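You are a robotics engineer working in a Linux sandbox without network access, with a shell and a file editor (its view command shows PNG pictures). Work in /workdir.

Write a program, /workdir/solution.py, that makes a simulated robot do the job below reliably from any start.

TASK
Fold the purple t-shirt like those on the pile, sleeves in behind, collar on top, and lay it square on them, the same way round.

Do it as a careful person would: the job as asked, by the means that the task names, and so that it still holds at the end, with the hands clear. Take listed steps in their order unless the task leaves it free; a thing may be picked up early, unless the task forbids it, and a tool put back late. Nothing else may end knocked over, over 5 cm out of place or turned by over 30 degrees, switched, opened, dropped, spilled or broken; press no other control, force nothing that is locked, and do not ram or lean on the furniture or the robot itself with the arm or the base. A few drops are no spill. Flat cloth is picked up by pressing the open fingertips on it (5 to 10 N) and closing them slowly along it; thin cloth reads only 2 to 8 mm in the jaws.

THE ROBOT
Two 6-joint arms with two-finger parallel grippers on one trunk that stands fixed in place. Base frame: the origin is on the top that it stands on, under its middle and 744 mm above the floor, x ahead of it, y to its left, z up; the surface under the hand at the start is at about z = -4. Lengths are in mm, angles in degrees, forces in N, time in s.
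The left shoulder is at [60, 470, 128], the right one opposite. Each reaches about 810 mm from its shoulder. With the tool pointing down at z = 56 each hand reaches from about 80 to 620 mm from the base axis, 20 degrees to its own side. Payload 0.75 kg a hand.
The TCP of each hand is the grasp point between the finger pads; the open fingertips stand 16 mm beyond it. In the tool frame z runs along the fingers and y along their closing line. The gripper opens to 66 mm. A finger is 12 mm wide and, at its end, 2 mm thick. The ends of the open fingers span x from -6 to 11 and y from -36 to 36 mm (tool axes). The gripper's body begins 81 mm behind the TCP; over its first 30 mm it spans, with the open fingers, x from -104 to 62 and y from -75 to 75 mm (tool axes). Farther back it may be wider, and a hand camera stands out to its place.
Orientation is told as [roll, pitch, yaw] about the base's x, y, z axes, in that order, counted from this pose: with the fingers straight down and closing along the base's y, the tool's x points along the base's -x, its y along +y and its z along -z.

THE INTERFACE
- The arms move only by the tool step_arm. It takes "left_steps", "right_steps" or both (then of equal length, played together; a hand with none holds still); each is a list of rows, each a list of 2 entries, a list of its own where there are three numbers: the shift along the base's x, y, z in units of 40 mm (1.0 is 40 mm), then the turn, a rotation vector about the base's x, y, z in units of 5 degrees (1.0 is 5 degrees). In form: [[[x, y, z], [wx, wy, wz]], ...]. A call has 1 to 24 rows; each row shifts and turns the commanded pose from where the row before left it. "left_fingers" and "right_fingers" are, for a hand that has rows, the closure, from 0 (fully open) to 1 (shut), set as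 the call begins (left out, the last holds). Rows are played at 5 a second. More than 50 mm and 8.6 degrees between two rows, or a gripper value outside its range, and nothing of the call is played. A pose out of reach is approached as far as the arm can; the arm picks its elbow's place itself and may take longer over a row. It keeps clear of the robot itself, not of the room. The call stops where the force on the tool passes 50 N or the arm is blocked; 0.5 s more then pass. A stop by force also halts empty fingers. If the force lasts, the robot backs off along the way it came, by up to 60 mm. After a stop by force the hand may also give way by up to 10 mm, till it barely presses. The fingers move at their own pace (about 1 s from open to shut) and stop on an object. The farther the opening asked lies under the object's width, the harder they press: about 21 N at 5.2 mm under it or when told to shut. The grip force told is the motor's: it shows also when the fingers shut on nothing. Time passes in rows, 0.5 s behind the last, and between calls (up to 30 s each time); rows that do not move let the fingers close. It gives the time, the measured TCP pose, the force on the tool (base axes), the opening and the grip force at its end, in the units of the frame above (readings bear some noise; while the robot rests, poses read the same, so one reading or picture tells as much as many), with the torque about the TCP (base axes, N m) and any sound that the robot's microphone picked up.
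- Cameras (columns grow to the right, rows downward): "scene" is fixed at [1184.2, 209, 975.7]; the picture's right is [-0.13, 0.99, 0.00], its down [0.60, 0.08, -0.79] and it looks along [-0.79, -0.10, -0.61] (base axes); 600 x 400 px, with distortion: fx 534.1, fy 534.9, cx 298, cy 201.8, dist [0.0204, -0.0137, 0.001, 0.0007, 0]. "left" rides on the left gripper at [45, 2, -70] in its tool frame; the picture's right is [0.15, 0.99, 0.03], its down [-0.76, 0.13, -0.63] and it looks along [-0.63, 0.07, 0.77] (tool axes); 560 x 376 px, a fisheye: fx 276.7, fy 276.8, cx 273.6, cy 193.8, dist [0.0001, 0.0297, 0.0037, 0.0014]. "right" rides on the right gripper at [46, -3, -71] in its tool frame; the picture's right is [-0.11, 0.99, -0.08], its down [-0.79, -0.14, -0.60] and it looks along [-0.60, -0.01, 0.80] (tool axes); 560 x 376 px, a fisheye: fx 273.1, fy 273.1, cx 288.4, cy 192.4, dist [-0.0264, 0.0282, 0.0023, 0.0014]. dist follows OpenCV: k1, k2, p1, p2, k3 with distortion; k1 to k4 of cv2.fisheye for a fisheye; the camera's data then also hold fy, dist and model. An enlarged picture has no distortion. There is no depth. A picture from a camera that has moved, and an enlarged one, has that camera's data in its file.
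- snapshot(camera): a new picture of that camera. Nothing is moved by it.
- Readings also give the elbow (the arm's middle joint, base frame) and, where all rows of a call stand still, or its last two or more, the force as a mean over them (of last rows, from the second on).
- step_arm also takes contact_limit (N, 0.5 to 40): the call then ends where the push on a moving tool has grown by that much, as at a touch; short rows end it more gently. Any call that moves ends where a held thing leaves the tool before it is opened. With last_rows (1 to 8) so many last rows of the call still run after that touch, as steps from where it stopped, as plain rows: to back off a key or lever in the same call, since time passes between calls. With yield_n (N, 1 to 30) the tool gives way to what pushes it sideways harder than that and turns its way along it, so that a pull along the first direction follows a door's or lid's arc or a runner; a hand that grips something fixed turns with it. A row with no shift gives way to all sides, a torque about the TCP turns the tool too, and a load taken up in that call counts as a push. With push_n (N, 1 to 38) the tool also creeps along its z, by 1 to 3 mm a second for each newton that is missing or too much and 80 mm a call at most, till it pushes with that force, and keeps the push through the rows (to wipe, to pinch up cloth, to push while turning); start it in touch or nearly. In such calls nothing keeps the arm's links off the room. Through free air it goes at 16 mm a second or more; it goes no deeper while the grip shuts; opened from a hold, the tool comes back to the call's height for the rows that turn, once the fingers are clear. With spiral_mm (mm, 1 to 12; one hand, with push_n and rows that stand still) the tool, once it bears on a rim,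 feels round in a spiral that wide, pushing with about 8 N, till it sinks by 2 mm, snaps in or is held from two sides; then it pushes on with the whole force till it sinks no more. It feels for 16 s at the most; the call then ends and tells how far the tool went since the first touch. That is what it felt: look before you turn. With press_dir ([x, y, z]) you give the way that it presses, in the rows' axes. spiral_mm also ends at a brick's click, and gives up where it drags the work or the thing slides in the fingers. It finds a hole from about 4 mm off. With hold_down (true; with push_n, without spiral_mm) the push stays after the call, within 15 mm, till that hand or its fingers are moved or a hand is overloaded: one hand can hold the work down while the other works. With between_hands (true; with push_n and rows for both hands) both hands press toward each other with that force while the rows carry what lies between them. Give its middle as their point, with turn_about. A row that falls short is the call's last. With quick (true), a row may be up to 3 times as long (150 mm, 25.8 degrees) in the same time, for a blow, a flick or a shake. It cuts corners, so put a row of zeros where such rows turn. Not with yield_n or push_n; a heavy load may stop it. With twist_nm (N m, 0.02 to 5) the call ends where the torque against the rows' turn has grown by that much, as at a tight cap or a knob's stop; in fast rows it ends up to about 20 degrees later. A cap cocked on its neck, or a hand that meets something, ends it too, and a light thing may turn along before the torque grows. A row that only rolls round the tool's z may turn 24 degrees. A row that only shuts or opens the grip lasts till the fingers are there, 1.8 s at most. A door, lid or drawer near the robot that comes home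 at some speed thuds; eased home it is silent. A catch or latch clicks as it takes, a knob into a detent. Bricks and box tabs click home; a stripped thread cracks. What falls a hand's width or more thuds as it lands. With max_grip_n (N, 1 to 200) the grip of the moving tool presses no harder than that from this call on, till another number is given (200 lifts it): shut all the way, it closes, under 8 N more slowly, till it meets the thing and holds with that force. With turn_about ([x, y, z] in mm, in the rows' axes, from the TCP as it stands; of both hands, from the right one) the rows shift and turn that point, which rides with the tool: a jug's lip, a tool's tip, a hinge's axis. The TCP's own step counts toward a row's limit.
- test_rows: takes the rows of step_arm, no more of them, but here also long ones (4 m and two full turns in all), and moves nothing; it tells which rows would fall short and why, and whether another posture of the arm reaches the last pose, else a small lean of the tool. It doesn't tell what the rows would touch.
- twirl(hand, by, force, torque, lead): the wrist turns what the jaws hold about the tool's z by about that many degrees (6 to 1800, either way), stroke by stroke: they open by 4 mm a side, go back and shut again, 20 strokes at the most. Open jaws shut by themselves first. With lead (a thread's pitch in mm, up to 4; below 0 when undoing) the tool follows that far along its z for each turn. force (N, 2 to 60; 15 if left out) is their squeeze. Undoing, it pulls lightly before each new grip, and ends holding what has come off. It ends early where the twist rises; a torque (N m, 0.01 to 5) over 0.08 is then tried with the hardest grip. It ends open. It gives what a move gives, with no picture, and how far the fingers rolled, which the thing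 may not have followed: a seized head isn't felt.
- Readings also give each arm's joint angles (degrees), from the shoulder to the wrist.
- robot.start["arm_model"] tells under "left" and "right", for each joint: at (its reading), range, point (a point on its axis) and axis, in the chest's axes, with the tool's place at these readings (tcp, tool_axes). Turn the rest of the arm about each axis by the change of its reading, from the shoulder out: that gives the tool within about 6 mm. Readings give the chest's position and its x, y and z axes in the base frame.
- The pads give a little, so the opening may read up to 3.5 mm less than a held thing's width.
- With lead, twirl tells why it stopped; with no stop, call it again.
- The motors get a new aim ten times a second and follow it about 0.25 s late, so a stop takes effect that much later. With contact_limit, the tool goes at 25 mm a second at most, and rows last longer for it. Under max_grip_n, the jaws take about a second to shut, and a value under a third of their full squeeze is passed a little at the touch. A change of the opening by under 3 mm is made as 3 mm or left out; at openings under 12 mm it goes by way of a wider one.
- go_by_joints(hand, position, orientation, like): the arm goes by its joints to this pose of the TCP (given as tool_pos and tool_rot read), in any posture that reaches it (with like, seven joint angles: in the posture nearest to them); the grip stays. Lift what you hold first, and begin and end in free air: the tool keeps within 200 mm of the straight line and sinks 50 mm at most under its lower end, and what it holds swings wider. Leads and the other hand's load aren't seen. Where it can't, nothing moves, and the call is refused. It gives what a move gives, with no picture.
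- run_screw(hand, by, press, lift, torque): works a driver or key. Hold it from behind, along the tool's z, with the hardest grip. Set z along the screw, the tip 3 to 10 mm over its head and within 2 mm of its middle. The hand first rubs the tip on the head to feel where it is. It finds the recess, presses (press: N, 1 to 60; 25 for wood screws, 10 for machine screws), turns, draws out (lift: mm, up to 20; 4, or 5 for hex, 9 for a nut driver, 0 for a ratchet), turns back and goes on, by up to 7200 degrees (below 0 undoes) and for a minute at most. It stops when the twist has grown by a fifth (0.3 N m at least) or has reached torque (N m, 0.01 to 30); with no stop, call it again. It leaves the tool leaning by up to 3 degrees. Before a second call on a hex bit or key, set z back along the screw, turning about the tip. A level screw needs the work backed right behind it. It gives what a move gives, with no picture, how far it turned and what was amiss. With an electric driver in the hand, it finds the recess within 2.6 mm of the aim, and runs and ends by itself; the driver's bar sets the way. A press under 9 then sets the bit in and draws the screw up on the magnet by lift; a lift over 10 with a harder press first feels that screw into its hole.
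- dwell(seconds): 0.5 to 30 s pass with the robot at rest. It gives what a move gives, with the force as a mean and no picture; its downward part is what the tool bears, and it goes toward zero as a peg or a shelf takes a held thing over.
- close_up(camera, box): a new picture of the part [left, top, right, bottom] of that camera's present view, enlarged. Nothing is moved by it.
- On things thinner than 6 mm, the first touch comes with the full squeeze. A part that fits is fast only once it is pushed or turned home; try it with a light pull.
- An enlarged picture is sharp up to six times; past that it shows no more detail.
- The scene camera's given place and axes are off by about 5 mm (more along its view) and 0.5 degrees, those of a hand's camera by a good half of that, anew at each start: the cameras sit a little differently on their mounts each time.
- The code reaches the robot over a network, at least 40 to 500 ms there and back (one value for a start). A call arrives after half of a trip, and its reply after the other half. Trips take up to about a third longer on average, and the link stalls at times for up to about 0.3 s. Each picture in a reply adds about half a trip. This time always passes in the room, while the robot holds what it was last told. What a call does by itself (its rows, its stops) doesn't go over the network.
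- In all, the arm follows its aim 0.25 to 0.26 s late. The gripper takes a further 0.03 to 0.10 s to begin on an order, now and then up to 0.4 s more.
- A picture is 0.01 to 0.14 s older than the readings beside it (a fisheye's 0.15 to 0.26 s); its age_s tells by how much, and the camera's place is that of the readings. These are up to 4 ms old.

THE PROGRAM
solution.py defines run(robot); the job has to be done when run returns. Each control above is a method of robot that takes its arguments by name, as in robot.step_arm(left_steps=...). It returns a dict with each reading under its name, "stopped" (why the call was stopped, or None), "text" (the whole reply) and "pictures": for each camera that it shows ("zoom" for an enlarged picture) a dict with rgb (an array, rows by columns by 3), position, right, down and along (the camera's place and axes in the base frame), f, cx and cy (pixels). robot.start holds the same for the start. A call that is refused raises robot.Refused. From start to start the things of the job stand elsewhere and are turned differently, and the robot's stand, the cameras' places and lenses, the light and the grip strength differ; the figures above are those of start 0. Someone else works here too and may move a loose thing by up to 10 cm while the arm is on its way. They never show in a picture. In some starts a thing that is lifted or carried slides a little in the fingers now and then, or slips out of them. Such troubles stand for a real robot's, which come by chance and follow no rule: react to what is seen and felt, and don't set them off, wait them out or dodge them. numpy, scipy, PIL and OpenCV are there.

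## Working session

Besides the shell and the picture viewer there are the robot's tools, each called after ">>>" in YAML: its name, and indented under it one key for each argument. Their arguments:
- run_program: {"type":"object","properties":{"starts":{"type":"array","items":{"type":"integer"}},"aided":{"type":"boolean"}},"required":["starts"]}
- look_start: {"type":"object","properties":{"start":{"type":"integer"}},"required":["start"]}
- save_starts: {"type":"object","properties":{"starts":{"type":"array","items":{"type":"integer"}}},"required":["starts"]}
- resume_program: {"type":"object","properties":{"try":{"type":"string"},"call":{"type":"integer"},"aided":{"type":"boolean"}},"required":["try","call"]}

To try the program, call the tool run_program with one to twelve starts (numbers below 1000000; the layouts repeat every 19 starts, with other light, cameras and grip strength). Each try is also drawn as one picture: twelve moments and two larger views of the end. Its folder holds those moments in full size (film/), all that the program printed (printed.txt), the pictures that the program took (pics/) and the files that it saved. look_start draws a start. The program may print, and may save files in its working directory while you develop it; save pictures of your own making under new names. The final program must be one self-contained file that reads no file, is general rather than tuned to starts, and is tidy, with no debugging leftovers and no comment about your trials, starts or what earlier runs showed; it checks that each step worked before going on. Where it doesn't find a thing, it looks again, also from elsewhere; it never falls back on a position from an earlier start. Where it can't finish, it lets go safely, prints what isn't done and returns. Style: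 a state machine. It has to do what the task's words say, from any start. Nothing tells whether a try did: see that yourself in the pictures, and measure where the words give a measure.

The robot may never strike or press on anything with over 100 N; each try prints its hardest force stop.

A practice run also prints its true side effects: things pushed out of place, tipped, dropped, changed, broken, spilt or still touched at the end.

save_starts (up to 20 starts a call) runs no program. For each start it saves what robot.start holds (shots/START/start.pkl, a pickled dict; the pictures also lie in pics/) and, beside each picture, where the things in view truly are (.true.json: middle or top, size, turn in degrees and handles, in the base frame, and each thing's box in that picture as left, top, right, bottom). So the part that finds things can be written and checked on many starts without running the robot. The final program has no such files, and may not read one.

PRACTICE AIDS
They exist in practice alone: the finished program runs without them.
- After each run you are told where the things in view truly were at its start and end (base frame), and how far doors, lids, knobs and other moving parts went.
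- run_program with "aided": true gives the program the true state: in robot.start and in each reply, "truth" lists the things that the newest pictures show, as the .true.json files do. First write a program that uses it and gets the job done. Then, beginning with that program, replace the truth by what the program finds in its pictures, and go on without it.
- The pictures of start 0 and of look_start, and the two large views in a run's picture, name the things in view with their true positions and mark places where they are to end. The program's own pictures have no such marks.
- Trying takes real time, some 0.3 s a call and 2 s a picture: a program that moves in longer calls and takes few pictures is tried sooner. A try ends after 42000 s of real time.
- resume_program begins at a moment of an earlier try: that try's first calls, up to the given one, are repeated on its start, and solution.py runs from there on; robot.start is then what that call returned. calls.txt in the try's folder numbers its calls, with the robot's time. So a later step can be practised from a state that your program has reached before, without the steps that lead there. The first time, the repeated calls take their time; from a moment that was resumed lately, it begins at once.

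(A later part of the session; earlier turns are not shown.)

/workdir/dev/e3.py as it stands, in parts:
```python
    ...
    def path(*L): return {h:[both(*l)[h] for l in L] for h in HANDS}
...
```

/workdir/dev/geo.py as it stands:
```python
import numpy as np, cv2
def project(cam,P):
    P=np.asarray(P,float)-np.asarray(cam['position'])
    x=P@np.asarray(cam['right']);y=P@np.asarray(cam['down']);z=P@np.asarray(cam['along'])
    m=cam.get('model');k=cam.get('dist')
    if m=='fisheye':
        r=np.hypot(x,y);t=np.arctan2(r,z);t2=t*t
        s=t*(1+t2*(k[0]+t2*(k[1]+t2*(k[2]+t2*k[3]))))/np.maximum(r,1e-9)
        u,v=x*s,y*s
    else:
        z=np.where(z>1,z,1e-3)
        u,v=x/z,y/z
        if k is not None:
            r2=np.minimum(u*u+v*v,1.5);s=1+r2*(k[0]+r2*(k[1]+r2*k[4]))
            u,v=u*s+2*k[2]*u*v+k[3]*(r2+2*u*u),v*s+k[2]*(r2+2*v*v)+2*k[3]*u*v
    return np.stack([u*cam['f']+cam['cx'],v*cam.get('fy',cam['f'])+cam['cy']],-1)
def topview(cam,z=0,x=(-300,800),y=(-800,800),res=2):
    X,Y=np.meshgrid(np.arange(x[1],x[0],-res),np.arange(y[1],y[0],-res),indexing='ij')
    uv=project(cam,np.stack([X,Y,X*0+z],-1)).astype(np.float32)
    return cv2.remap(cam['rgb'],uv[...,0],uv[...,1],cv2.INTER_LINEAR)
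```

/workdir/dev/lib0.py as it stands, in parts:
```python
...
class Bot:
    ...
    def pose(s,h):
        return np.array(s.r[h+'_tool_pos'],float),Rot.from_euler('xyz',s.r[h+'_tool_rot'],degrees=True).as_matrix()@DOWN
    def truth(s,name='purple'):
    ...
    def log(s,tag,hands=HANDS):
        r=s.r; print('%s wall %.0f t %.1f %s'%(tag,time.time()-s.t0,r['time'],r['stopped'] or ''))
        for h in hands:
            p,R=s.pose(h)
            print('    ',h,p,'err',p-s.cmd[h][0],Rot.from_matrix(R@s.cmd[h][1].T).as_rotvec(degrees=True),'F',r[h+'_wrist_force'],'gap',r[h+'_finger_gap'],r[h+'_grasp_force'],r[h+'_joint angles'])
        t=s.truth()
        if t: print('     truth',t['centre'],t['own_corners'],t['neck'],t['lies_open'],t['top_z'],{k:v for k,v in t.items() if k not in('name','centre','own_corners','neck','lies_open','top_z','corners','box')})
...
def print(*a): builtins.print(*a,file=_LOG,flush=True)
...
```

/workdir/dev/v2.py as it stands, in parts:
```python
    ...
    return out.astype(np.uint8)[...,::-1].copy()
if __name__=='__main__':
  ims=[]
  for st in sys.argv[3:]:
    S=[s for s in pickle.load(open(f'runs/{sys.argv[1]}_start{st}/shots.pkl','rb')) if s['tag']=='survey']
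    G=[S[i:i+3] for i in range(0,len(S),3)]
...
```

View /workdir/m.png

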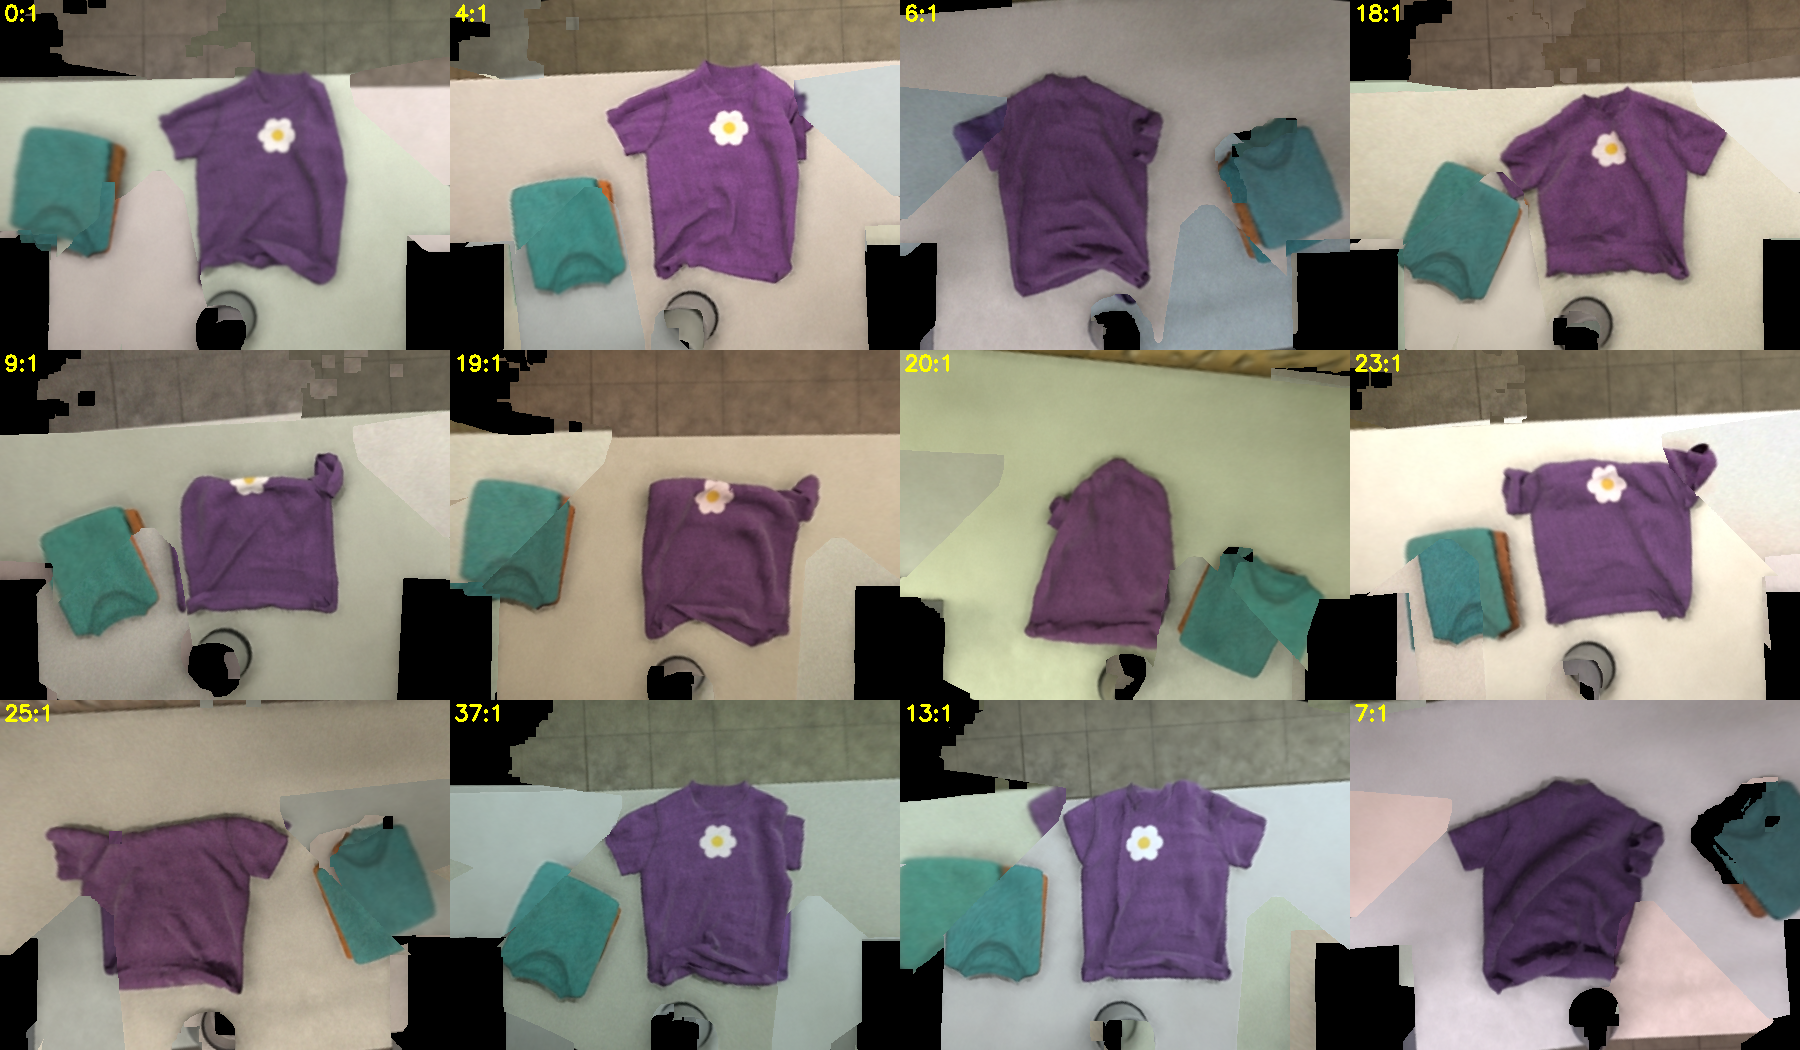

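```bash
cd /workdir && cat > dev/cal1.py <<'E'
import sys;sys.path.insert(0,'dev')
from geo import *;import pickle
from scipy.spatial.transform import Rotation as Rot
from scipy.optimize import least_squares
np.set_printoptions(suppress=True,precision=1,linewidth=200)
def turn(v): return Rot.from_rotvec(np.asarray(v,float),degrees=True).as_matrix()
def sample(img,uv):
    uv=np.asarray(uv,np.float32);sh=uv.shape[:-1];uv=uv.reshape(sh[0],-1,2)
    o=cv2.remap(img,uv[...,0],uv[...,1],cv2.INTER_LINEAR,borderValue=np.nan); return o.reshape(sh+img.shape[2:])
def tableness(cam):
    X,Y=np.meshgrid(np.arange(0,380,10.),np.arange(-650,650,10.))
    im=cv2.GaussianBlur(cam['rgb'].astype(np.float32),(0,0),.7)
    c=sample(im,project(cam,np.stack([X,Y,X*0],-1))).reshape(-1,3);c=c[np.isfinite(c).all(1)]
    b=c.min(1);w=np.median(c[b>=.8*np.percentile(b,90)],0)
    return (im/w).min(2)
def edges():
    P=[];N=[]
    for s in(1,-1):
        for x in np.arange(-145,160,10.): P+=[(x,s*365,0),(x,s*575,0)];N+=[(0,-s,0),(0,s,0)]
        for y in np.arange(375,570,10.): P+=[(165,s*y,0)];N+=[(1,0,0)]
    for a in np.radians(np.arange(0,360,10)): n=np.array([np.cos(a),np.sin(a),0]);P.append(n*55);N.append(n)
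    return np.array(P,float),np.array(N,float)
def moved(cam,x):
    R=turn(x[:3]);c=dict(cam);c['position']=cam['position']+x[3:6]
    for k in('right','down','along'):c[k]=R@cam[k]
    return c
def match(cam,T,P,N,rng):
    uv=project(cam,P);t=project(cam,P+np.cross(N,[0,0,1]))-uv;t/=np.linalg.norm(t,axis=1)[:,None];n=np.stack([-t[:,1],t[:,0]],1)
    n*=np.sign(((project(cam,P+N)-uv)*n).sum(1))[:,None]
    s=np.arange(-rng-2,rng+2.1,.5);pr=sample(T,uv[:,None]+s[None,:,None]*n[:,None])
    st=np.nan_to_num(np.where(pr[:,8:]>.5,pr[:,8:]-pr[:,:-8]+pr[:,6:-2]-pr[:,2:-6],0))/2
    j=(st*(1-.3*(s[4:-4]/rng)**2)).argmax(1);ok=(st.max(1)>.2)&(j>0)&(j<st.shape[1]-1)
    ring=np.hypot(P[:,0],P[:,1])<70;v=cam['position']-P;v[:,2]=0
    ok&=~ring|((v*N).sum(1)>.1*np.linalg.norm(v,axis=1))
    return ok,uv+s[4:-4][j][:,None]*n,n
def tedges(tp,z):
    u=np.array([np.cos(np.radians(tp[0])),np.sin(np.radians(tp[0])),0]);v=np.array([-u[1],u[0],0]);P=[];N=[]
    for y in np.arange(-600,600,20.): P+=[u*tp[1]+v*y,u*tp[2]+v*y];N+=[-u,u]
    return np.array(P)+[0,0,z],np.array(N)
if __name__=='__main__':
    S=pickle.load(open(sys.argv[1]+'/shots.pkl','rb'));zt=S[0]['truth'][0]['neck'][2]-1
    tp=np.array(eval(sys.argv[2]),float)
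    V=[S[1]]+[s for s in S if s['cam']!='scene' and s['position'][2]>200]
    T=[tableness(s) for s in V]
    for h in('left','right'):
        m=np.max([tableness(s) for s in S if s['cam']==h],0)<.6; m=cv2.dilate(m.astype(np.uint8),np.ones((7,7)))>0
        for s,t in zip(V,T):
            if s['cam']==h:t[m]=np.nan
    P0,N0=edges();X=np.zeros((len(V),6))
    def model(tp): a,b=tedges(tp,zt);return np.vstack([P0,a]),np.vstack([N0,b])
    for rng in(20,14,10,6,4,3):
        P,N=model(tp);M=[match(moved(s,x),t,P,N,rng) for s,x,t in zip(V,X,T)]
        def res(i,x,P): ok,uv,n=M[i];return ((project(moved(V[i],x),P[ok])-uv[ok])*n[ok]).sum(1)
        M[0][0][len(P0):]=False
        W=[1/np.sqrt(1+(res(i,X[i],P)/(rng/4))**2) for i in range(len(V))]
        def f(z):
            P,_=model(z[:3]);Z=z[3:].reshape(-1,6)
            return np.concatenate([res(i,Z[i],P)*W[i]*.5 for i in range(len(V))]+[(Z/[3,3,3,6,6,6]).ravel()])
        z=least_squares(f,np.r_[tp,X.ravel()],max_nfev=3,method='lm' if 0 else 'trf',x_scale='jac').x;tp=z[:3];X=z[3:].reshape(-1,6)
    print(tp);P,N=model(tp)
    for i,s in enumerate(V):
        h=s['cam'];r=res(i,X[i],P)
        if h=='scene':print(h,X[i],len(r),np.median(abs(r)).round(2));continue
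        q=np.array(s['read'][h+'_joint angles']);az=q[0]*(1 if h=='right' else -1);R=turn([0,0,-az])
        d=X[i,3:]+np.cross(np.radians(X[i,:3]),np.array(s['read'][h+'_tool_pos'])-s['position'])
        print(h[0],q[[0,1,3,4,5,6]].round(0),'rot',R@X[i,:3],'tcp',R@d,len(r),np.median(abs(r)).round(2))
E
time python3 dev/cal1.py runs/004_start18 0.5,490,-240; python3 dev/cal1.py runs/004_start0 0.5,495,-235;  python3 dev/cal1.py runs/004_start12 1,405,-325
```

```text
[   0.8  485.4 -239.5]
scene [ 0.2  0.1  0.2 -3.8  0.5 -4.4] 152 0.77
l [ 53.  -1.  72.   0. 110. -36.] rot [-0.9 -0.9 -2.4] tcp [-0.3  1.5  4.4] 112 0.07
l [ 53.  -0.  71.   1. 111. -96.] rot [-1.2 -0.7 -2.1] tcp [-2.1  5.2  0.6] 118 0.38
l [  57.    5.   40.    1.  111. -112.] rot [-0.2 -0.3 -2.1] tcp [-0.6  6.   1.4] 150 0.04
l [  61.   16.   13.   -1.  113. -130.] rot [ 0.6 -0.3 -1.9] tcp [2.7 5.6 8.1] 168 0.03
l [  62.   17.   12.   -1.  110. -129.] rot [ 0.7 -0.5 -1.9] tcp [2.3 6.5 8.4] 160 0.03
l [  44.    5.   35.   -1.  100. -136.] rot [ 0.8 -0.2 -2.1] tcp [1.4 4.2 6.2] 139 0.02
l [  34.    5.   41.    0.  102. -132.] rot [ 0.8 -0.5 -2.3] tcp [1.6 2.6 1.6] 132 0.01
l [  42.   15.   47.    4.   97. -114.] rot [ 0.5 -0.8 -2.4] tcp [0.5 1.7 6.2] 148 0.08
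l [  35.    4.  101.   -3.   90. -131.] rot [-1.3 -0.3 -2.5] tcp [-7.1 -0.7 -4.2] 75 0.03
l [ 44.  -1.  84.   6. 112. -91.] rot [-1.2 -0.8 -2.6] tcp [-1.6  2.   1.8] 123 0.02
l [ 39.  -8.  90.  14. 102. -35.] rot [-1.2 -1.1 -2.6] tcp [-0.1  1.6  2.2] 114 0.03
r [ 53.  -1.  72.   1. 110. -36.] rot [ 1.4 -1.7 -0.9] tcp [6.3 5.9 0.4] 99 0.07
r [ 53.  -1.  71.   1. 110. -97.] rot [ 1.3 -1.2 -0.9] tcp [ 0.7  7.7 -0.2] 143 0.25
r [  57.    4.   43.    1.  110. -112.] rot [ 1.5 -0.6 -0.8] tcp [ 1.2  5.2 -0.3] 120 0.03
r [  61.   16.   15.   -2.  110. -134.] rot [ 1.4 -1.5 -0.3] tcp [2.2 5.1 6. ] 159 0.04
r [  63.   16.   14.   -1.  107. -132.] rot [ 1.4 -0.7 -0.1] tcp [2.  4.7 2.5] 154 0.02
r [  45.    5.   35.   -2.   97. -139.] rot [ 1.4 -0.9  0. ] tcp [1.9 5.8 0.6] 128 0.01
r [  34.    5.   42.    0.  100. -135.] rot [ 1.1 -0.9 -0.5] tcp [1.3 4.6 0.4] 128 0.04
r [  43.   14.   48.    2.   95. -117.] rot [ 0.8 -1.1 -0.6] tcp [-1.8  6.1  1.3] 146 0.04
r [  36.    3.  100.   -3.   89. -134.] rot [ 0.2 -1.8 -1.2] tcp [-2.5  6.   3.5] 72 0.12
r [ 46.  -1.  81.   5. 112. -93.] rot [ 0.8 -1.6 -0.6] tcp [-0.7  9.4  0.2] 139 0.04
r [ 42.  -7.  87.  11. 104. -36.] rot [ 1.3 -1.4 -0.2] tcp [5.5 6.4 0.7] 101 0.04
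[   1.4  487.3 -236.6]
scene [ 0.5  0.2  0.5 -4.5  0.8 -3.6] 159 0.48
l [ 53.  -2.  73.   1. 109. -36.] rot [2.2 0.4 0.7] tcp [1.3 4.3 3.4] 96 0.04
l [ 53.  -1.  71.   1. 111. -96.] rot [1.9 0.7 0.9] tcp [2.4 5.9 3.4] 123 0.07
l [  58.    5.   40.    1.  112. -112.] rot [1.  0.6 1.6] tcp [1.8 5.  3.5] 104 0.02
l [  61.   15.   13.   -1.  113. -130.] rot [0.3 0.6 1.8] tcp [2.5 3.9 3.8] 150 0.02
l [  62.   16.   13.   -1.  111. -129.] rot [0.4 0.6 1.7] tcp [1.8 4.  3.9] 150 0.02
l [  44.    6.   33.   -1.  102. -137.] rot [0.8 0.6 1.5] tcp [1.4 2.3 3.9] 136 0.03
l [  33.    6.   40.   -0.  104. -133.] rot [1.1 0.7 1.2] tcp [3.8 1.6 1.2] 150 0.01
l [  42.   14.   48.    3.   98. -115.] rot [1.7 0.5 0.9] tcp [1.7 2.6 3.2] 132 0.07
l [  34.    4.  102.   -4.   90. -131.] rot [ 2.1  0.6 -0.4] tcp [-4.9  3.7 -1.7] 69 0.03
l [ 44.  -2.  85.   6. 112. -91.] rot [2.3 0.5 0.5] tcp [-0.2  6.7  2.4] 107 0.04
l [ 38.  -9.  90.  14. 103. -36.] rot [2.5 0.5 0.2] tcp [0.6 4.9 1.1] 108 0.02
r [ 53.  -1.  72.   1. 110. -37.] rot [ 1.3  0.6 -0.1] tcp [1.3 1.3 4.4] 100 0.02
r [ 53.  -1.  71.   1. 111. -97.] rot [ 1.2  0.4 -0.3] tcp [-0.8  0.3  4.7] 132 0.1
r [  58.    5.   40.    0.  111. -112.] rot [1.1 0.6 0.2] tcp [-0.9  0.2  3.9] 131 0.03
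r [  61.   14.   15.   -2.  111. -133.] rot [0.9 0.5 0.6] tcp [0.8 1.  4.7] 185 0.03
r [  62.   16.   14.   -2.  108. -132.] rot [0.9 0.5 0.6] tcp [0.9 0.8 4. ] 165 0.02
r [  44.    5.   34.   -1.   99. -140.] rot [1.1 0.5 0.5] tcp [0.2 0.6 3.2] 119 0.02
r [  33.    5.   39.   -0.  102. -136.] rot [1.3 0.4 0.4] tcp [1.2 0.1 1.3] 165 0.02
r [  42.   14.   48.    3.   97. -117.] rot [1.  0.3 0. ] tcp [-1.2  0.9  5.9] 137 0.03
r [  35.    3.  101.   -4.   90. -134.] rot [ 1.4  0.2 -1. ] tcp [-6.7  2.9 -0.8] 76 0.03
r [ 45.  -1.  82.   4. 113. -93.] rot [ 1.2  0.3 -0.4] tcp [-1.   0.   5.3] 100 0.02
r [ 40.  -8.  88.  12. 105. -38.] rot [1.4 0.6 0. ] tcp [1.2 0.3 4.8] 99 0.04
[   0.7  392.  -340.6]
scene [-0.4  0.1 -0.3 -2.4  0.7 -2.4] 159 0.74
l [ 53.  -1.  71.   1. 110. -37.] rot [-1.4  2.2 -2.8] tcp [ 5.  -7.8  4.5] 73 0.27
l [ 53.  -0.  70.   1. 111. -96.] rot [-2.8 -0.1 -3.6] tcp [-5.9 -2.5  2.3] 131 0.34
l [  57.    5.   40.    1.  111. -112.] rot [-0.6  0.4 -4.3] tcp [-3.8 -0.9  2.5] 154 0.05
l [  60.   12.   19.   -1.  110. -130.] rot [ 0.5  0.2 -4.4] tcp [-1.2  2.4  1.5] 158 0.05
l [  63.   17.   13.   -1.  108. -128.] rot [ 0.7  0.2 -4.4] tcp [-1.1  1.8  3.2] 159 0.02
l [  45.    5.   36.   -1.   99. -135.] rot [ 0.4  0.  -4.3] tcp [-2.8 -2.1  2. ] 124 0.03
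l [  34.    5.   42.    0.  101. -131.] rot [-0.1 -0.3 -4.4] tcp [-2.3 -0.6  0.1] 103 0.02
l [  42.   14.   48.    4.   96. -114.] rot [-0.7 -0.5 -3.9] tcp [-5.2 -1.2  6.3] 154 0.05
l [  35.    5.  100.   -3.   90. -130.] rot [-3.3 -0.7 -2.3] tcp [-6.8 -3.3  9.8] 94 0.06
l [ 46.  -1.  83.   6. 111. -89.] rot [-3.4 -0.5 -3.7] tcp [-5.3 -5.6  5.4] 128 0.12
l [ 41.  -8.  89.  13. 102. -33.] rot [-2.7 -0.3 -3.5] tcp [ 0.2 -5.9  5.3] 76 0.03
r [ 53.  -2.  73.   0. 109. -36.] rot [-3.5  0.7 -1.9] tcp [ 2.5 -8.1  1. ] 87 0.03
r [ 53.  -1.  72.   1. 110. -96.] rot [-3.7  0.4 -2.3] tcp [-0.1 -8.8  4.5] 137 0.34
r [  57.    3.   44.    0.  109. -112.] rot [-2.1  0.8 -3.7] tcp [ 1.  -8.8  4.7] 139 0.03
r [  61.   15.   13.   -2.  111. -133.] rot [-0.   0.4 -4.1] tcp [ 3.8 -9.9  4.5] 135 0.05
r [  62.   17.   12.   -1.  108. -132.] rot [-0.2  0.4 -3.9] tcp [ 2.4 -9.3  5.1] 139 0.03
r [  45.    6.   33.   -1.   98. -139.] rot [-1.2  0.2 -3.5] tcp [ 2.4 -4.5  3. ] 78 0.06
r [  34.    5.   41.   -0.  100. -135.] rot [-1.7  0.1 -3.1] tcp [ 2.2 -3.4 -0.4] 71 0.01
r [  42.   14.   48.    3.   95. -117.] rot [-2.7  0.9 -2.4] tcp [ 3.4 -6.9  0.8] 83 0.04
r [  36.    3.  101.   -3.   88. -134.] rot [-4.  -0.   0.2] tcp [-8.3 -4.8 -2.7] 61 0.03
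r [ 46.  -2.  82.   4. 112. -92.] rot [-4.6  0.4 -0.8] tcp [-0.3 -7.5  4.5] 127 0.1
r [ 42.  -7.  87.  11. 104. -36.] rot [-1.1 -4.5  1.5] tcp [-5.8  2.  -4.8] 58 0.37
real	0m4.936s
user	0m6.287s
sys	0m0.133s
```

```bash
cd /workdir && mkdir -p src && cat > src/a_geometry.py <<'E'
import itertools

import cv2
import numpy as np
from scipy import ndimage
from scipy.optimize import minimize
from scipy.spatial import cKDTree
from scipy.spatial.transform import Rotation

HANDS = ("left", "right")
SIDE = {"left": 1.0, "right": -1.0}
UP = np.array([0.0, 0.0, 1.0])


class Setback(Exception):
    """A step did not work out; the state machine lets go and looks again."""


class GiveUp(Exception):
    """The job cannot be finished."""


# ---------------------------------------------------------------- geometry

def norm(v):
    return np.linalg.norm(v, axis=-1)


def unit(v):
    v = np.asarray(v, float)
    return v / np.maximum(norm(v), 1e-9)[..., None]


def heading(angle):
    a = np.radians(angle)
    return np.stack([np.cos(a), np.sin(a)], -1)


def bearing(v):
    v = np.asarray(v, float)
    return np.degrees(np.arctan2(v[..., 1], v[..., 0]))


def wrap(angle, period=360.0):
    return (angle + period / 2) % period - period / 2


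def left_of(v):
    v = np.asarray(v, float)
    return np.stack([-v[..., 1], v[..., 0]], -1)


def at_height(xy, z):
    xy = np.asarray(xy, float)[..., :2]
    return np.concatenate([xy, np.broadcast_to(z, xy.shape[:-1])[..., None]], -1)


def rotation(vector):
    return Rotation.from_rotvec(vector, degrees=True).as_matrix()


def turn_between(first, second):
    return Rotation.from_matrix(second @ np.swapaxes(first, -1, -2)).as_rotvec(degrees=True)


class Frame:
    """A place and a direction on the table. For a shirt, the first axis runs toward the collar."""

    def __init__(self, origin, angle):
        self.origin = np.array(origin[:2], float)
        self.angle = float(wrap(angle))
        self.along = heading(angle)
        self.across = left_of(self.along)

    def to_table(self, points):
        return self.origin + np.asarray(points, float) @ np.array([self.along, self.across])

    def to_local(self, points):
        return (np.asarray(points, float) - self.origin) @ np.array([self.along, self.across]).T


E
cat > src/b_arms.py <<'E'
# -------------------------------------------------------------------- arms
# A pose is [x, y, z, yaw, lean x, lean y]: the point between the fingertips, the hand's turn
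# about the vertical, and the way and the angle by which the fingers lean from straight down.

UPPER_ARM, FOREARM, HAND, FINGERTIP = 306.0, 300.0, 200.0, np.array([2.5, 0.0, 16.0])
FULL_OPENING = 66.0
FINGERS_DOWN = np.diag([-1.0, 1.0, -1.0])
POLE_FOOT_RADIUS, POLE_FOOT_HEIGHT, POLE_RADIUS = 54.0, 90.0, 18.0
ARM_FOOT_RADIUS, ARM_FOOT_HEIGHT = 80.0, 150.0
# Balls that cover a hand: x, y, z in the tool frame, and radius.
HAND_BALLS = np.array([
    [2, 20, 4, 14], [2, -20, 4, 14], [2, 30, -40, 24], [2, -30, -40, 24], [0, 48, -102, 32],
    [0, -48, -102, 32], [45, 0, -80, 22], [-72, 0, -108, 38], [-10, 0, -150, 45],
    [0, 0, -200, 45]], float)
LEANS = np.vstack([[0.0, 0.0]] + [size * heading(np.arange(0, 360, 360 / count)) for size, count in
                                  ((8, 8), (16, 12), (24, 16), (32, 18), (40, 20), (48, 24),
                                   (56, 24), (64, 24), (74, 24), (86, 24))])


def tool_of(pose):
    """TCP and tool axes for one pose or many."""
    pose = np.asarray(pose, float)
    axes = (rotation(at_height(-left_of(pose[..., 4:6]), 0.0))
            @ rotation(pose[..., 3:4] * UP) @ FINGERS_DOWN)
    return pose[..., :3] - axes @ FINGERTIP, axes


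class Arm:
    """One arm's geometry, and the model of how its true pose differs from its readings."""

    # Spreads of six joint offsets, two sags, and the camera's turn and shift on its bracket.
    ERROR_SPREAD = np.array([0.7, 0.7, 1.0, 3.0, 2.0, 3.0, 0.4, 0.4] + [0.3] * 3 + [2.0] * 3)

    def __init__(self, name, start):
        self.name = name
        self.shoulder = np.add(start["arm_model"][name]["point"][1], start["chest position"])
        self.errors = np.zeros(len(self.ERROR_SPREAD))
        self.pose = np.zeros(6)
        self.take_over(start)

    def read_tool(self, reading):
        turned = Rotation.from_euler("xyz", reading[self.name + "_tool_rot"], degrees=True)
        return np.array(reading[self.name + "_tool_pos"], float), turned.as_matrix() @ FINGERS_DOWN

    def true_pose(self, reading):
        tcp, axes = self.corrected(*self.read_tool(reading), 1.0)
        lean = unit(axes[:2, 2]) * np.degrees(np.arccos(np.clip(-axes[2, 2], -1, 1)))
        yaw = bearing((rotation(at_height(left_of(lean), 0.0)) @ axes)[:2, 1]) - 90
        outward = bearing(tcp - HAND * axes[:, 2] - self.shoulder)
        return np.r_[tcp + axes @ FINGERTIP, outward + wrap(yaw - outward), lean]

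    def take_over(self, reading):
        """Go on from where the arm is read to be."""
        self.commanded = self.read_tool(reading)
        self.pose = self.true_pose(reading)

    def elbow_and_wrist(self, tcp, axes):
        wrist = tcp - HAND * axes[..., 2]
        span = wrist - self.shoulder
        length = norm(span)
        cosine = (length ** 2 + UPPER_ARM ** 2 - FOREARM ** 2) / (2 * length * UPPER_ARM)
        rise = np.arcsin(span[..., 2] / length) + np.arccos(np.clip(cosine, -1, 1))
        upper = at_height(unit(span[..., :2]) * np.cos(rise)[..., None], np.sin(rise))
        return self.shoulder + UPPER_ARM * upper, wrist

    def error_basis(self, tcp, axes, point):
        """Turn (degrees) and shift (mm) at a point of the hand for a unit of each error."""
        elbow, wrist = self.elbow_and_wrist(tcp, axes)
        hinge = unit(np.cross(UP, wrist - self.shoulder))
        forearm = unit(wrist - elbow)
        load = (wrist + tcp) / 2
        joints = [(UP, self.shoulder), (hinge, self.shoulder), (hinge, elbow), (forearm, wrist),
                  (unit(np.cross(forearm, axes[:, 2])), wrist), (axes[:, 2], wrist),
                  (hinge * norm((load - self.shoulder)[:2]) / 500, self.shoulder),
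                  (hinge * norm((load - elbow)[:2]) / 300, elbow)]
        turns = [axis for axis, _ in joints] + list(axes.T) + [np.zeros(3)] * 3
        shifts = [np.radians(np.cross(axis, point - pivot)) for axis, pivot in joints]
        return np.array(turns).T, np.array(shifts + [np.zeros(3)] * 3 + list(axes.T)).T

    def corrected(self, tcp, axes, sign):
        """From a reading to the true tool (sign 1), or from the true tool to a command (-1)."""
        turns, shifts = self.error_basis(tcp, axes, tcp)
        errors = sign * self.errors[:8]
        return tcp + shifts[:, :8] @ errors, rotation(turns[:, :8] @ errors) @ axes

    def balls(self, poses):
        """Middles and radii of balls that cover the hand and the forearm."""
        tcp, axes = tool_of(poses)
        elbow, wrist = self.elbow_and_wrist(tcp, axes)
        hand = tcp[:, None] + np.einsum("nij,bj->nbi", axes, HAND_BALLS[:, :3])
        forearm = wrist[:, None] + np.linspace(0.17, 1, 6)[:, None] * (elbow - wrist)[:, None]
        return np.concatenate([hand, forearm], 1), np.r_[HAND_BALLS[:, 3], [38.0] * 6]

    def strain(self, poses):
        """How far poses pass the joints' limits or come too near the pole, the feet or the table."""
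        tcp, axes = tool_of(poses)
        elbow, wrist = self.elbow_and_wrist(tcp, axes)
        span, forearm, fingers = wrist - self.shoulder, unit(wrist - elbow), axes[..., 2]
        bend = np.degrees(np.arccos(np.clip((forearm * fingers).sum(-1), -1, 1)))
        hinge = unit(np.cross(forearm, fingers))
        twist = np.degrees(np.arccos(np.clip((hinge * unit(np.cross(UP, span))).sum(-1), -1, 1)))
        roll = np.degrees(np.arctan2(-(hinge * axes[..., 0]).sum(-1), (hinge * axes[..., 1]).sum(-1)))
        rough = poses[:, 3] - bearing(span)
        roll = rough + wrap(roll - rough)
        middles, radii = self.balls(poses)
        lowest = middles[..., 2] - radii
        pole = np.where(lowest < POLE_FOOT_HEIGHT, POLE_FOOT_RADIUS, POLE_RADIUS)
        foot = np.where(lowest < ARM_FOOT_HEIGHT, ARM_FOOT_RADIUS, -radii)
        excess = [norm(span) - 588, 175 - norm(span), 130 - norm(span[:, :2]), bend - 120, 14 - bend,
                  twist - 95, abs(roll) - 166,
                  (pole + radii + 12 - norm(middles[..., :2])).max(-1),
                  (foot + radii - norm((middles - self.shoulder)[..., :2])).max(-1),
                  (12 - lowest[:, 4:]).max(-1)]
        return np.maximum(excess, 0).sum(0)


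class Hands:
    """Plans and plays the motions of both arms, in true coordinates."""

    def __init__(self, robot):
        self.robot = robot
        self.reading = robot.start
        self.arms = {hand: Arm(hand, robot.start) for hand in HANDS}

    def pose(self, hand):
        return self.arms[hand].pose.copy()

    def tip(self, hand):
        return self.arms[hand].true_pose(self.reading)[:3]

    def force(self, hand):
        return np.array(self.reading[hand + "_wrist_force"], float)

    def gap(self, hand):
        return self.reading[hand + "_finger_gap"]

    def crowding(self, left_poses, right_poses):
        """By how much each left pose comes too near each right one."""
        left, radii = self.arms["left"].balls(left_poses)
        right, _ = self.arms["right"].balls(right_poses)
        apart = norm(left[:, None, :, None] - right[None, :, None]) - radii[:, None] - radii
        return np.maximum(18 - apart.min((2, 3)), 0)

    def choose(self, options):
        """The cheapest poses that go together, from {hand: (poses, costs)}; and their cost."""
        short = {}
        for hand in HANDS:
            poses, costs = options.get(hand, (self.pose(hand)[None], np.zeros(1)))
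            if hand in options:
                costs = costs + 30 * self.arms[hand].strain(poses)
            order = np.argsort(costs)[:36]
            short[hand] = poses[order], costs[order]
        for count in (1, 36):
            (left, left_cost), (right, right_cost) = ((p[:count], c[:count]) for p, c in short.values())
            crowding = self.crowding(left, right)
            if not crowding[0, 0]:
                break
        total = left_cost[:, None] + right_cost + 30 * crowding
        i, j = np.unravel_index(total.argmin(), total.shape)
        chosen = {"left": left[i], "right": right[j]}
        return {hand: chosen[hand] for hand in options}, total[i, j]

    def trouble(self, poses):
        """Zero if the arms can take these poses together."""
        both = [poses.get(hand, self.pose(hand))[None] for hand in HANDS]
        return self.crowding(*both)[0, 0] + sum(
            self.arms[hand].strain(pose[None])[0] for hand, pose in poses.items())

    def route(self, stops, before=None):
        """Poses for stops given as {hand: [x, y, z, yaw]}, leaning as little as the reach allows."""
        last = dict(before or {hand: self.pose(hand) for hand in HANDS})
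        route = []
        for stop in stops:
            options = {}
            for hand, place in stop.items():
                leans = np.vstack([LEANS, last[hand][4:]])
                poses = np.hstack([np.tile(place[:4], (len(leans), 1)), leans])
                options[hand] = poses, norm(leans) + 0.7 * norm(leans - last[hand][4:])
            route.append(self.choose(options)[0])
            last.update(route[-1])
        return route

    def move(self, route, pace=45.0, opening=None, rest=0, **options):
        """Go through poses at `pace` mm a row (one value, or one a leg), then stand for `rest` rows."""
        paces = np.broadcast_to(pace, len(route))
        quick = bool(paces.max() > 48)
        rows = {hand: [] for hand in route[0]}
        for poses, stride in zip(route, paces):
            self.add_rows(rows, poses, stride, 18.0 if quick else 7.5)
        for hand in rows:
            rows[hand] += [[[0.0] * 3] * 2] * rest
            if opening is not None:
                options[hand + "_fingers"] = 1 - opening / FULL_OPENING
        if quick:
            options["quick"] = True
        for first in range(0, len(next(iter(rows.values()))), 24):
            steps = {hand + "_steps": rows[hand][first:first + 24] for hand in rows}
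            self.reading = self.robot.step_arm(**steps, **options)
            if self.reading["stopped"]:
                break
        astray = False
        for hand in rows:
            arm = self.arms[hand]
            tcp, axes = arm.read_tool(self.reading)
            if (self.reading["stopped"] or norm(tcp - arm.commanded[0]) > 32
                    or norm(turn_between(axes, arm.commanded[1])) > 7):
                arm.take_over(self.reading)
                astray = True
        if astray:
            raise Setback(self.reading["stopped"] or "an arm fell short of its pose")

    def add_rows(self, rows, poses, stride, swing):
        count = 1
        for hand, pose in poses.items():
            tcp, _ = self.arms[hand].corrected(*tool_of(pose), -1.0)
            count = max(count, norm(tcp - self.arms[hand].commanded[0]) / stride,
                        norm((pose - self.pose(hand))[3:]) / swing)
        for hand, pose in poses.items():
            arm = self.arms[hand]
            for between in np.linspace(arm.pose, pose, int(np.ceil(count)) + 1)[1:]:
                tcp, axes = arm.corrected(*tool_of(between), -1.0)
                rows[hand].append([((tcp - arm.commanded[0]) / 40).tolist(),
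                                   (turn_between(arm.commanded[1], axes) / 5).tolist()])
                arm.commanded = tcp, axes
            arm.pose = np.array(pose, float)

    def go(self, stops, **options):
        self.move(self.route(stops), **options)

    def shift(self, shifts, **options):
        self.move([{hand: self.pose(hand) + np.r_[by, 0, 0, 0] for hand, by in shifts.items()}],
                  **options)

    def set_fingers(self, hands, opening):
        self.shift({hand: np.zeros(3) for hand in hands}, opening=opening)


E
cat > dev/dbg.py <<'E'
# ---- development aids
import os, time, pickle, builtins, inspect
np.set_printoptions(suppress=True,precision=1,linewidth=200)
_LOG=open('log.txt','w') if '/runs/' in os.getcwd() else None
def log(*a): builtins.print(*a,file=_LOG,flush=True)
def start_no(): return int(os.getcwd().split('start')[-1].split('_')[0])
class Spy:
    def __init__(s,robot): s._r=robot; s.start=robot.start; s.Refused=robot.Refused; s.n=0; s.t0=time.time(); s.last=robot.start; s.truth=robot.start.get('truth'); s.k=0; s.tag=''
    def shirt(s):
        for t in s.truth or []:
            if 'purple' in t['name']: return t
    def __getattr__(s,name):
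        f=getattr(s._r,name)
        def g(**kw):
            r=f(**kw); s.n+=1
            if r.get('truth'): s.truth=r['truth']
            who='<'.join(x.function for x in inspect.stack(0)[1:7] if x.function not in('move','go','shift','<module>','run','main'))
            if 'time' in r and name not in('snapshot','close_up','test_rows'):
                s.last=r
                extra=[l for l in r['text'].split('\n') if not l.startswith(('time','left_','right_','chest')) and 'joints allow' not in l]
                log('#%d %s w%.0f t%.1f %s'%(s.n,who,time.time()-s.t0,r['time'],' '.join('%s %s F%s g%s/%.0f'%(h[0].upper(),np.round(r[h+'_tool_pos']).astype(int).tolist(),np.round(r[h+'_wrist_force']).astype(int).tolist(),r[h+'_finger_gap'],r[h+'_grasp_force']) for h in HANDS if h+'_steps' in kw)),('EXTRA '+str(extra)) if extra else '')
            elif name in('snapshot','close_up'):
                pic=dict(next(iter(r['pictures'].values()))); pic.pop('rgb'); pic.update(cam=kw['camera'],zoom=name=='close_up',n=s.n,who=who,tag=s.tag,truth=r.get('truth'),read={k:v for k,v in s.last.items() if k not in('pictures','text','truth')})
                pic['file']=max((x for x in os.listdir('pics') if x.endswith('.png')),key=lambda x:int(x.split('_')[0]))
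                with open('shots.pkl','ab') as o: pickle.dump(pic,o)
            else: log('#%d %s %s'%(s.n,name,r['text'][:300]))
            return r
        return g
E
cat > dev/e4.py <<'E'
def run(robot):
    robot=Spy(robot); H=Hands(robot)
    pickle.dump({k:v for k,v in robot.start.items()},open('start.pkl','wb'))
    L=[(300,240,300,70,0),(200,190,170,95,0),(330,170,150,150,12),(340,200,170,205,0),(420,170,400,180,30),(300,190,480,205,38),(185,265,590,215,58),(235,290,590,205,58),(330,230,300,150,0),(250,130,130,130,10),(300,240,300,70,0)]
    for x,y,z,yaw,lean in L:
        P={h:np.r_[x,y*SIDE[h],z,-yaw*SIDE[h],unit(np.array([x,y*SIDE[h]])-H.arms[h].shoulder[:2])*lean] for h in HANDS}
        log('trouble',H.trouble(P))
        try: H.move([P],pace=90,opening=66)
        except Setback as e: log('SETBACK',e)
        log(H.reading['left_joint angles'],H.arms['left'].true_pose(H.reading)-P['left'])
        for h in HANDS: robot.snapshot(camera=h)
        if z>550: robot.snapshot(camera='scene')
E
cat > dev/load.py <<'E'
import sys,pickle,glob,os
sys.path.insert(0,'/workdir/dev')
exec(''.join(open(f).read() for f in sorted(glob.glob('/workdir/src/*.py'))))
np.set_printoptions(suppress=True,precision=1,linewidth=200)
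def shots(d):
    S=[]
    with open(d+'/shots.pkl','rb') as f:
        while True:
            try: s=pickle.load(f)
            except EOFError: break
            s['rgb']=cv2.imread(d+'/pics/'+s['file'])[...,::-1].copy(); S.append(s)
    return S
def grid(ims,cols,out='/workdir/m.png'):
    ims=list(ims)
    while len(ims)%cols: ims.append(ims[0]*0)
    cv2.imwrite(out,np.vstack([np.hstack(ims[r:r+cols]) for r in range(0,len(ims),cols)]))
E
cat src/*.py dev/dbg.py dev/e4.py > solution.py
```

```text
(no output)
```

>>> run_program:
  starts: [1,2,5,7,8,12,15,19]

```text
start 1: the program ran to its end; ended at 40 s after 35 calls; force stops 0; side effects: none; picture: runs/007_start1/film.png
truly, at the start (base frame, mm): purple t-shirt middle [240.0, 282.0, 19.0], its own corners (two of the hem, then the upper outer ends) [[258.0, 274.0, -6.0], [227.0, 334.0, -6.0], [208.0, 371.0, -2.0], [301.0, 204.0, -6.0]], the middle of its top edge [247.0, 397.0, -6.0], 24% lying open; folded t-shirt middle [141.0, -242.0, 24.0], turned -113.0 degrees; folded t-shirt middle [150.0, -242.0, 3.0], turned -116.0 degrees
truly, at the end (base frame, mm): purple t-shirt middle [240.0, 282.0, 19.0], its own corners (two of the hem, then the upper outer ends) [[258.0, 274.0, -6.0], [227.0, 334.0, -6.0], [208.0, 371.0, -2.0], [301.0, 204.0, -6.0]], the middle of its top edge [247.0, 397.0, -6.0], 24% lying open; folded t-shirt middle [141.0, -242.0, 24.0], turned -113.0 degrees; folded t-shirt middle [150.0, -242.0, 3.0], turned -116.0 degrees

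start 2: the program ran to its end; ended at 19 s after 35 calls; force stops 0; side effects: none; picture: runs/007_start2/film.png
truly, at the start (base frame, mm): purple t-shirt middle [217.0, -180.0, 21.0], its own corners (two of the hem, then the upper outer ends) [[199.0, -176.0, -3.0], [241.0, -228.0, -3.0], [268.0, -261.0, 1.0], [141.0, -117.0, -3.0]], the middle of its top edge [234.0, -294.0, -3.0], 24% lying open; folded t-shirt middle [170.0, 257.0, 27.0], turned 96.0 degrees; folded t-shirt middle [161.0, 254.0, 6.0], turned 93.0 degrees
truly, at the end (base frame, mm): purple t-shirt middle [217.0, -180.0, 21.0], its own corners (two of the hem, then the upper outer ends) [[199.0, -176.0, -3.0], [241.0, -228.0, -3.0], [268.0, -261.0, 1.0], [141.0, -117.0, -3.0]], the middle of its top edge [234.0, -294.0, -3.0], 24% lying open; folded t-shirt middle [170.0, 257.0, 27.0], turned 96.0 degrees; folded t-shirt middle [161.0, 254.0, 6.0], turned 93.0 degrees

start 5: the program ran to its end; ended at 19 s after 35 calls; force stops 0; side effects: none; picture: runs/007_start5/film.png
truly, at the start (base frame, mm): purple t-shirt middle [174.0, 154.0, 17.0], its own corners (two of the hem, then the upper outer ends) [[192.0, 147.0, -8.0], [161.0, 206.0, -8.0], [141.0, 243.0, -4.0], [236.0, 77.0, -8.0]], the middle of its top edge [180.0, 269.0, -8.0], 24% lying open; folded t-shirt middle [77.0, -209.0, 22.0], turned -115.0 degrees
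truly, at the end (base frame, mm): purple t-shirt middle [174.0, 154.0, 17.0], its own corners (two of the hem, then the upper outer ends) [[192.0, 147.0, -8.0], [161.0, 206.0, -8.0], [141.0, 243.0, -4.0], [236.0, 77.0, -8.0]], the middle of its top edge [180.0, 269.0, -8.0], 24% lying open; folded t-shirt middle [77.0, -209.0, 22.0], turned -115.0 degrees; folded t-shirt middle [87.0, -208.0, 1.0], turned -117.0 degrees

start 7: the program ran to its end; ended at 19 s after 35 calls; force stops 0; side effects: none; picture: runs/007_start7/film.png
truly, at the start (base frame, mm): purple t-shirt middle [225.0, 194.0, 24.0], its own corners (two of the hem, then the upper outer ends) [[244.0, 190.0, 0.0], [202.0, 243.0, 0.0], [176.0, 275.0, 4.0], [300.0, 130.0, 0.0]], the middle of its top edge [210.0, 308.0, 0.0], 24% lying open; folded t-shirt middle [309.0, -325.0, 30.0], turned -56.0 degrees; folded t-shirt middle [315.0, -320.0, 9.0], turned -59.0 degrees
truly, at the end (base frame, mm): purple t-shirt middle [225.0, 194.0, 24.0], its own corners (two of the hem, then the upper outer ends) [[244.0, 190.0, 0.0], [202.0, 243.0, 0.0], [176.0, 275.0, 4.0], [300.0, 130.0, 0.0]], the middle of its top edge [210.0, 308.0, 0.0], 24% lying open; folded t-shirt middle [309.0, -325.0, 30.0], turned -56.0 degrees; folded t-shirt middle [315.0, -320.0, 9.0], turned -59.0 degrees

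start 8: the program ran to its end; ended at 18 s after 35 calls; force stops 0; side effects: none; picture: runs/007_start8/film.png
truly, at the start (base frame, mm): purple t-shirt middle [112.0, -152.0, 25.0], its own corners (two of the hem, then the upper outer ends) [[99.0, -138.0, 0.0], [105.0, -205.0, 1.0], [109.0, -247.0, 5.0], [85.0, -57.0, 0.0]], the middle of its top edge [62.0, -256.0, 1.0], 24% lying open
truly, at the end (base frame, mm): purple t-shirt middle [112.0, -152.0, 25.0], its own corners (two of the hem, then the upper outer ends) [[99.0, -138.0, 0.0], [105.0, -205.0, 1.0], [109.0, -247.0, 5.0], [85.0, -57.0, 0.0]], the middle of its top edge [62.0, -256.0, 1.0], 24% lying open; folded t-shirt middle [123.0, 239.0, 30.0], turned 107.0 degrees; folded t-shirt middle [114.0, 233.0, 9.0], turned 104.0 degrees

start 12: the program ran to its end; ended at 19 s after 35 calls; force stops 0; side effects: none; picture: runs/007_start12/film.png
truly, at the start (base frame, mm): purple t-shirt middle [118.0, -214.0, 17.0], its own corners (two of the hem, then the upper outer ends) [[99.0, -213.0, -7.0], [150.0, -256.0, -7.0], [183.0, -283.0, -3.0], [31.0, -166.0, -8.0]], the middle of its top edge [157.0, -322.0, -7.0], 24% lying open; folded t-shirt middle [115.0, 228.0, 23.0], turned 95.0 degrees; folded t-shirt middle [103.0, 221.0, 2.0], turned 92.0 degrees
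truly, at the end (base frame, mm): purple t-shirt middle [118.0, -214.0, 17.0], its own corners (two of the hem, then the upper outer ends) [[99.0, -213.0, -7.0], [150.0, -256.0, -7.0], [183.0, -283.0, -3.0], [31.0, -166.0, -8.0]], the middle of its top edge [157.0, -322.0, -7.0], 24% lying open; folded t-shirt middle [115.0, 228.0, 23.0], turned 95.0 degrees; folded t-shirt middle [103.0, 221.0, 2.0], turned 92.0 degrees

start 15: the program ran to its end; ended at 17 s after 35 calls; force stops 0; side effects: none; picture: runs/007_start15/film.png
truly, at the start (base frame, mm): purple t-shirt middle [212.0, -200.0, 25.0], its own corners (two of the hem, then the upper outer ends) [[197.0, -189.0, 1.0], [216.0, -253.0, 1.0], [229.0, -294.0, 5.0], [166.0, -113.0, 1.0]], the middle of its top edge [185.0, -312.0, 1.0], 24% lying open; folded t-shirt middle [283.0, 284.0, 31.0], turned 79.0 degrees; folded t-shirt middle [273.0, 289.0, 10.0], turned 77.0 degrees
truly, at the end (base frame, mm): purple t-shirt middle [212.0, -200.0, 25.0], its own corners (two of the hem, then the upper outer ends) [[197.0, -189.0, 1.0], [216.0, -253.0, 1.0], [229.0, -294.0, 5.0], [166.0, -113.0, 1.0]], the middle of its top edge [185.0, -312.0, 1.0], 24% lying open; folded t-shirt middle [283.0, 284.0, 31.0], turned 79.0 degrees; folded t-shirt middle [273.0, 289.0, 10.0], turned 77.0 degrees

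start 19: the program ran to its end; ended at 30 s after 35 calls; force stops 0; side effects: none; picture: runs/007_start19/film.png
truly, at the start (base frame, mm): purple t-shirt middle [264.0, -166.0, 21.0], its own corners (two of the hem, then the upper outer ends) [[248.0, -156.0, -3.0], [271.0, -219.0, -3.0], [286.0, -259.0, 1.0], [213.0, -81.0, -4.0]], the middle of its top edge [243.0, -279.0, -3.0], 24% lying open; folded t-shirt middle [265.0, 314.0, 27.0], turned 81.0 degrees; folded t-shirt middle [255.0, 316.0, 6.0], turned 78.0 degrees
truly, at the end (base frame, mm): purple t-shirt middle [264.0, -166.0, 21.0], its own corners (two of the hem, then the upper outer ends) [[248.0, -156.0, -3.0], [271.0, -219.0, -3.0], [286.0, -259.0, 1.0], [213.0, -81.0, -4.0]], the middle of its top edge [243.0, -279.0, -3.0], 24% lying open; folded t-shirt middle [265.0, 314.0, 27.0], turned 81.0 degrees; folded t-shirt middle [255.0, 316.0, 6.0], turned 78.0 degrees
```

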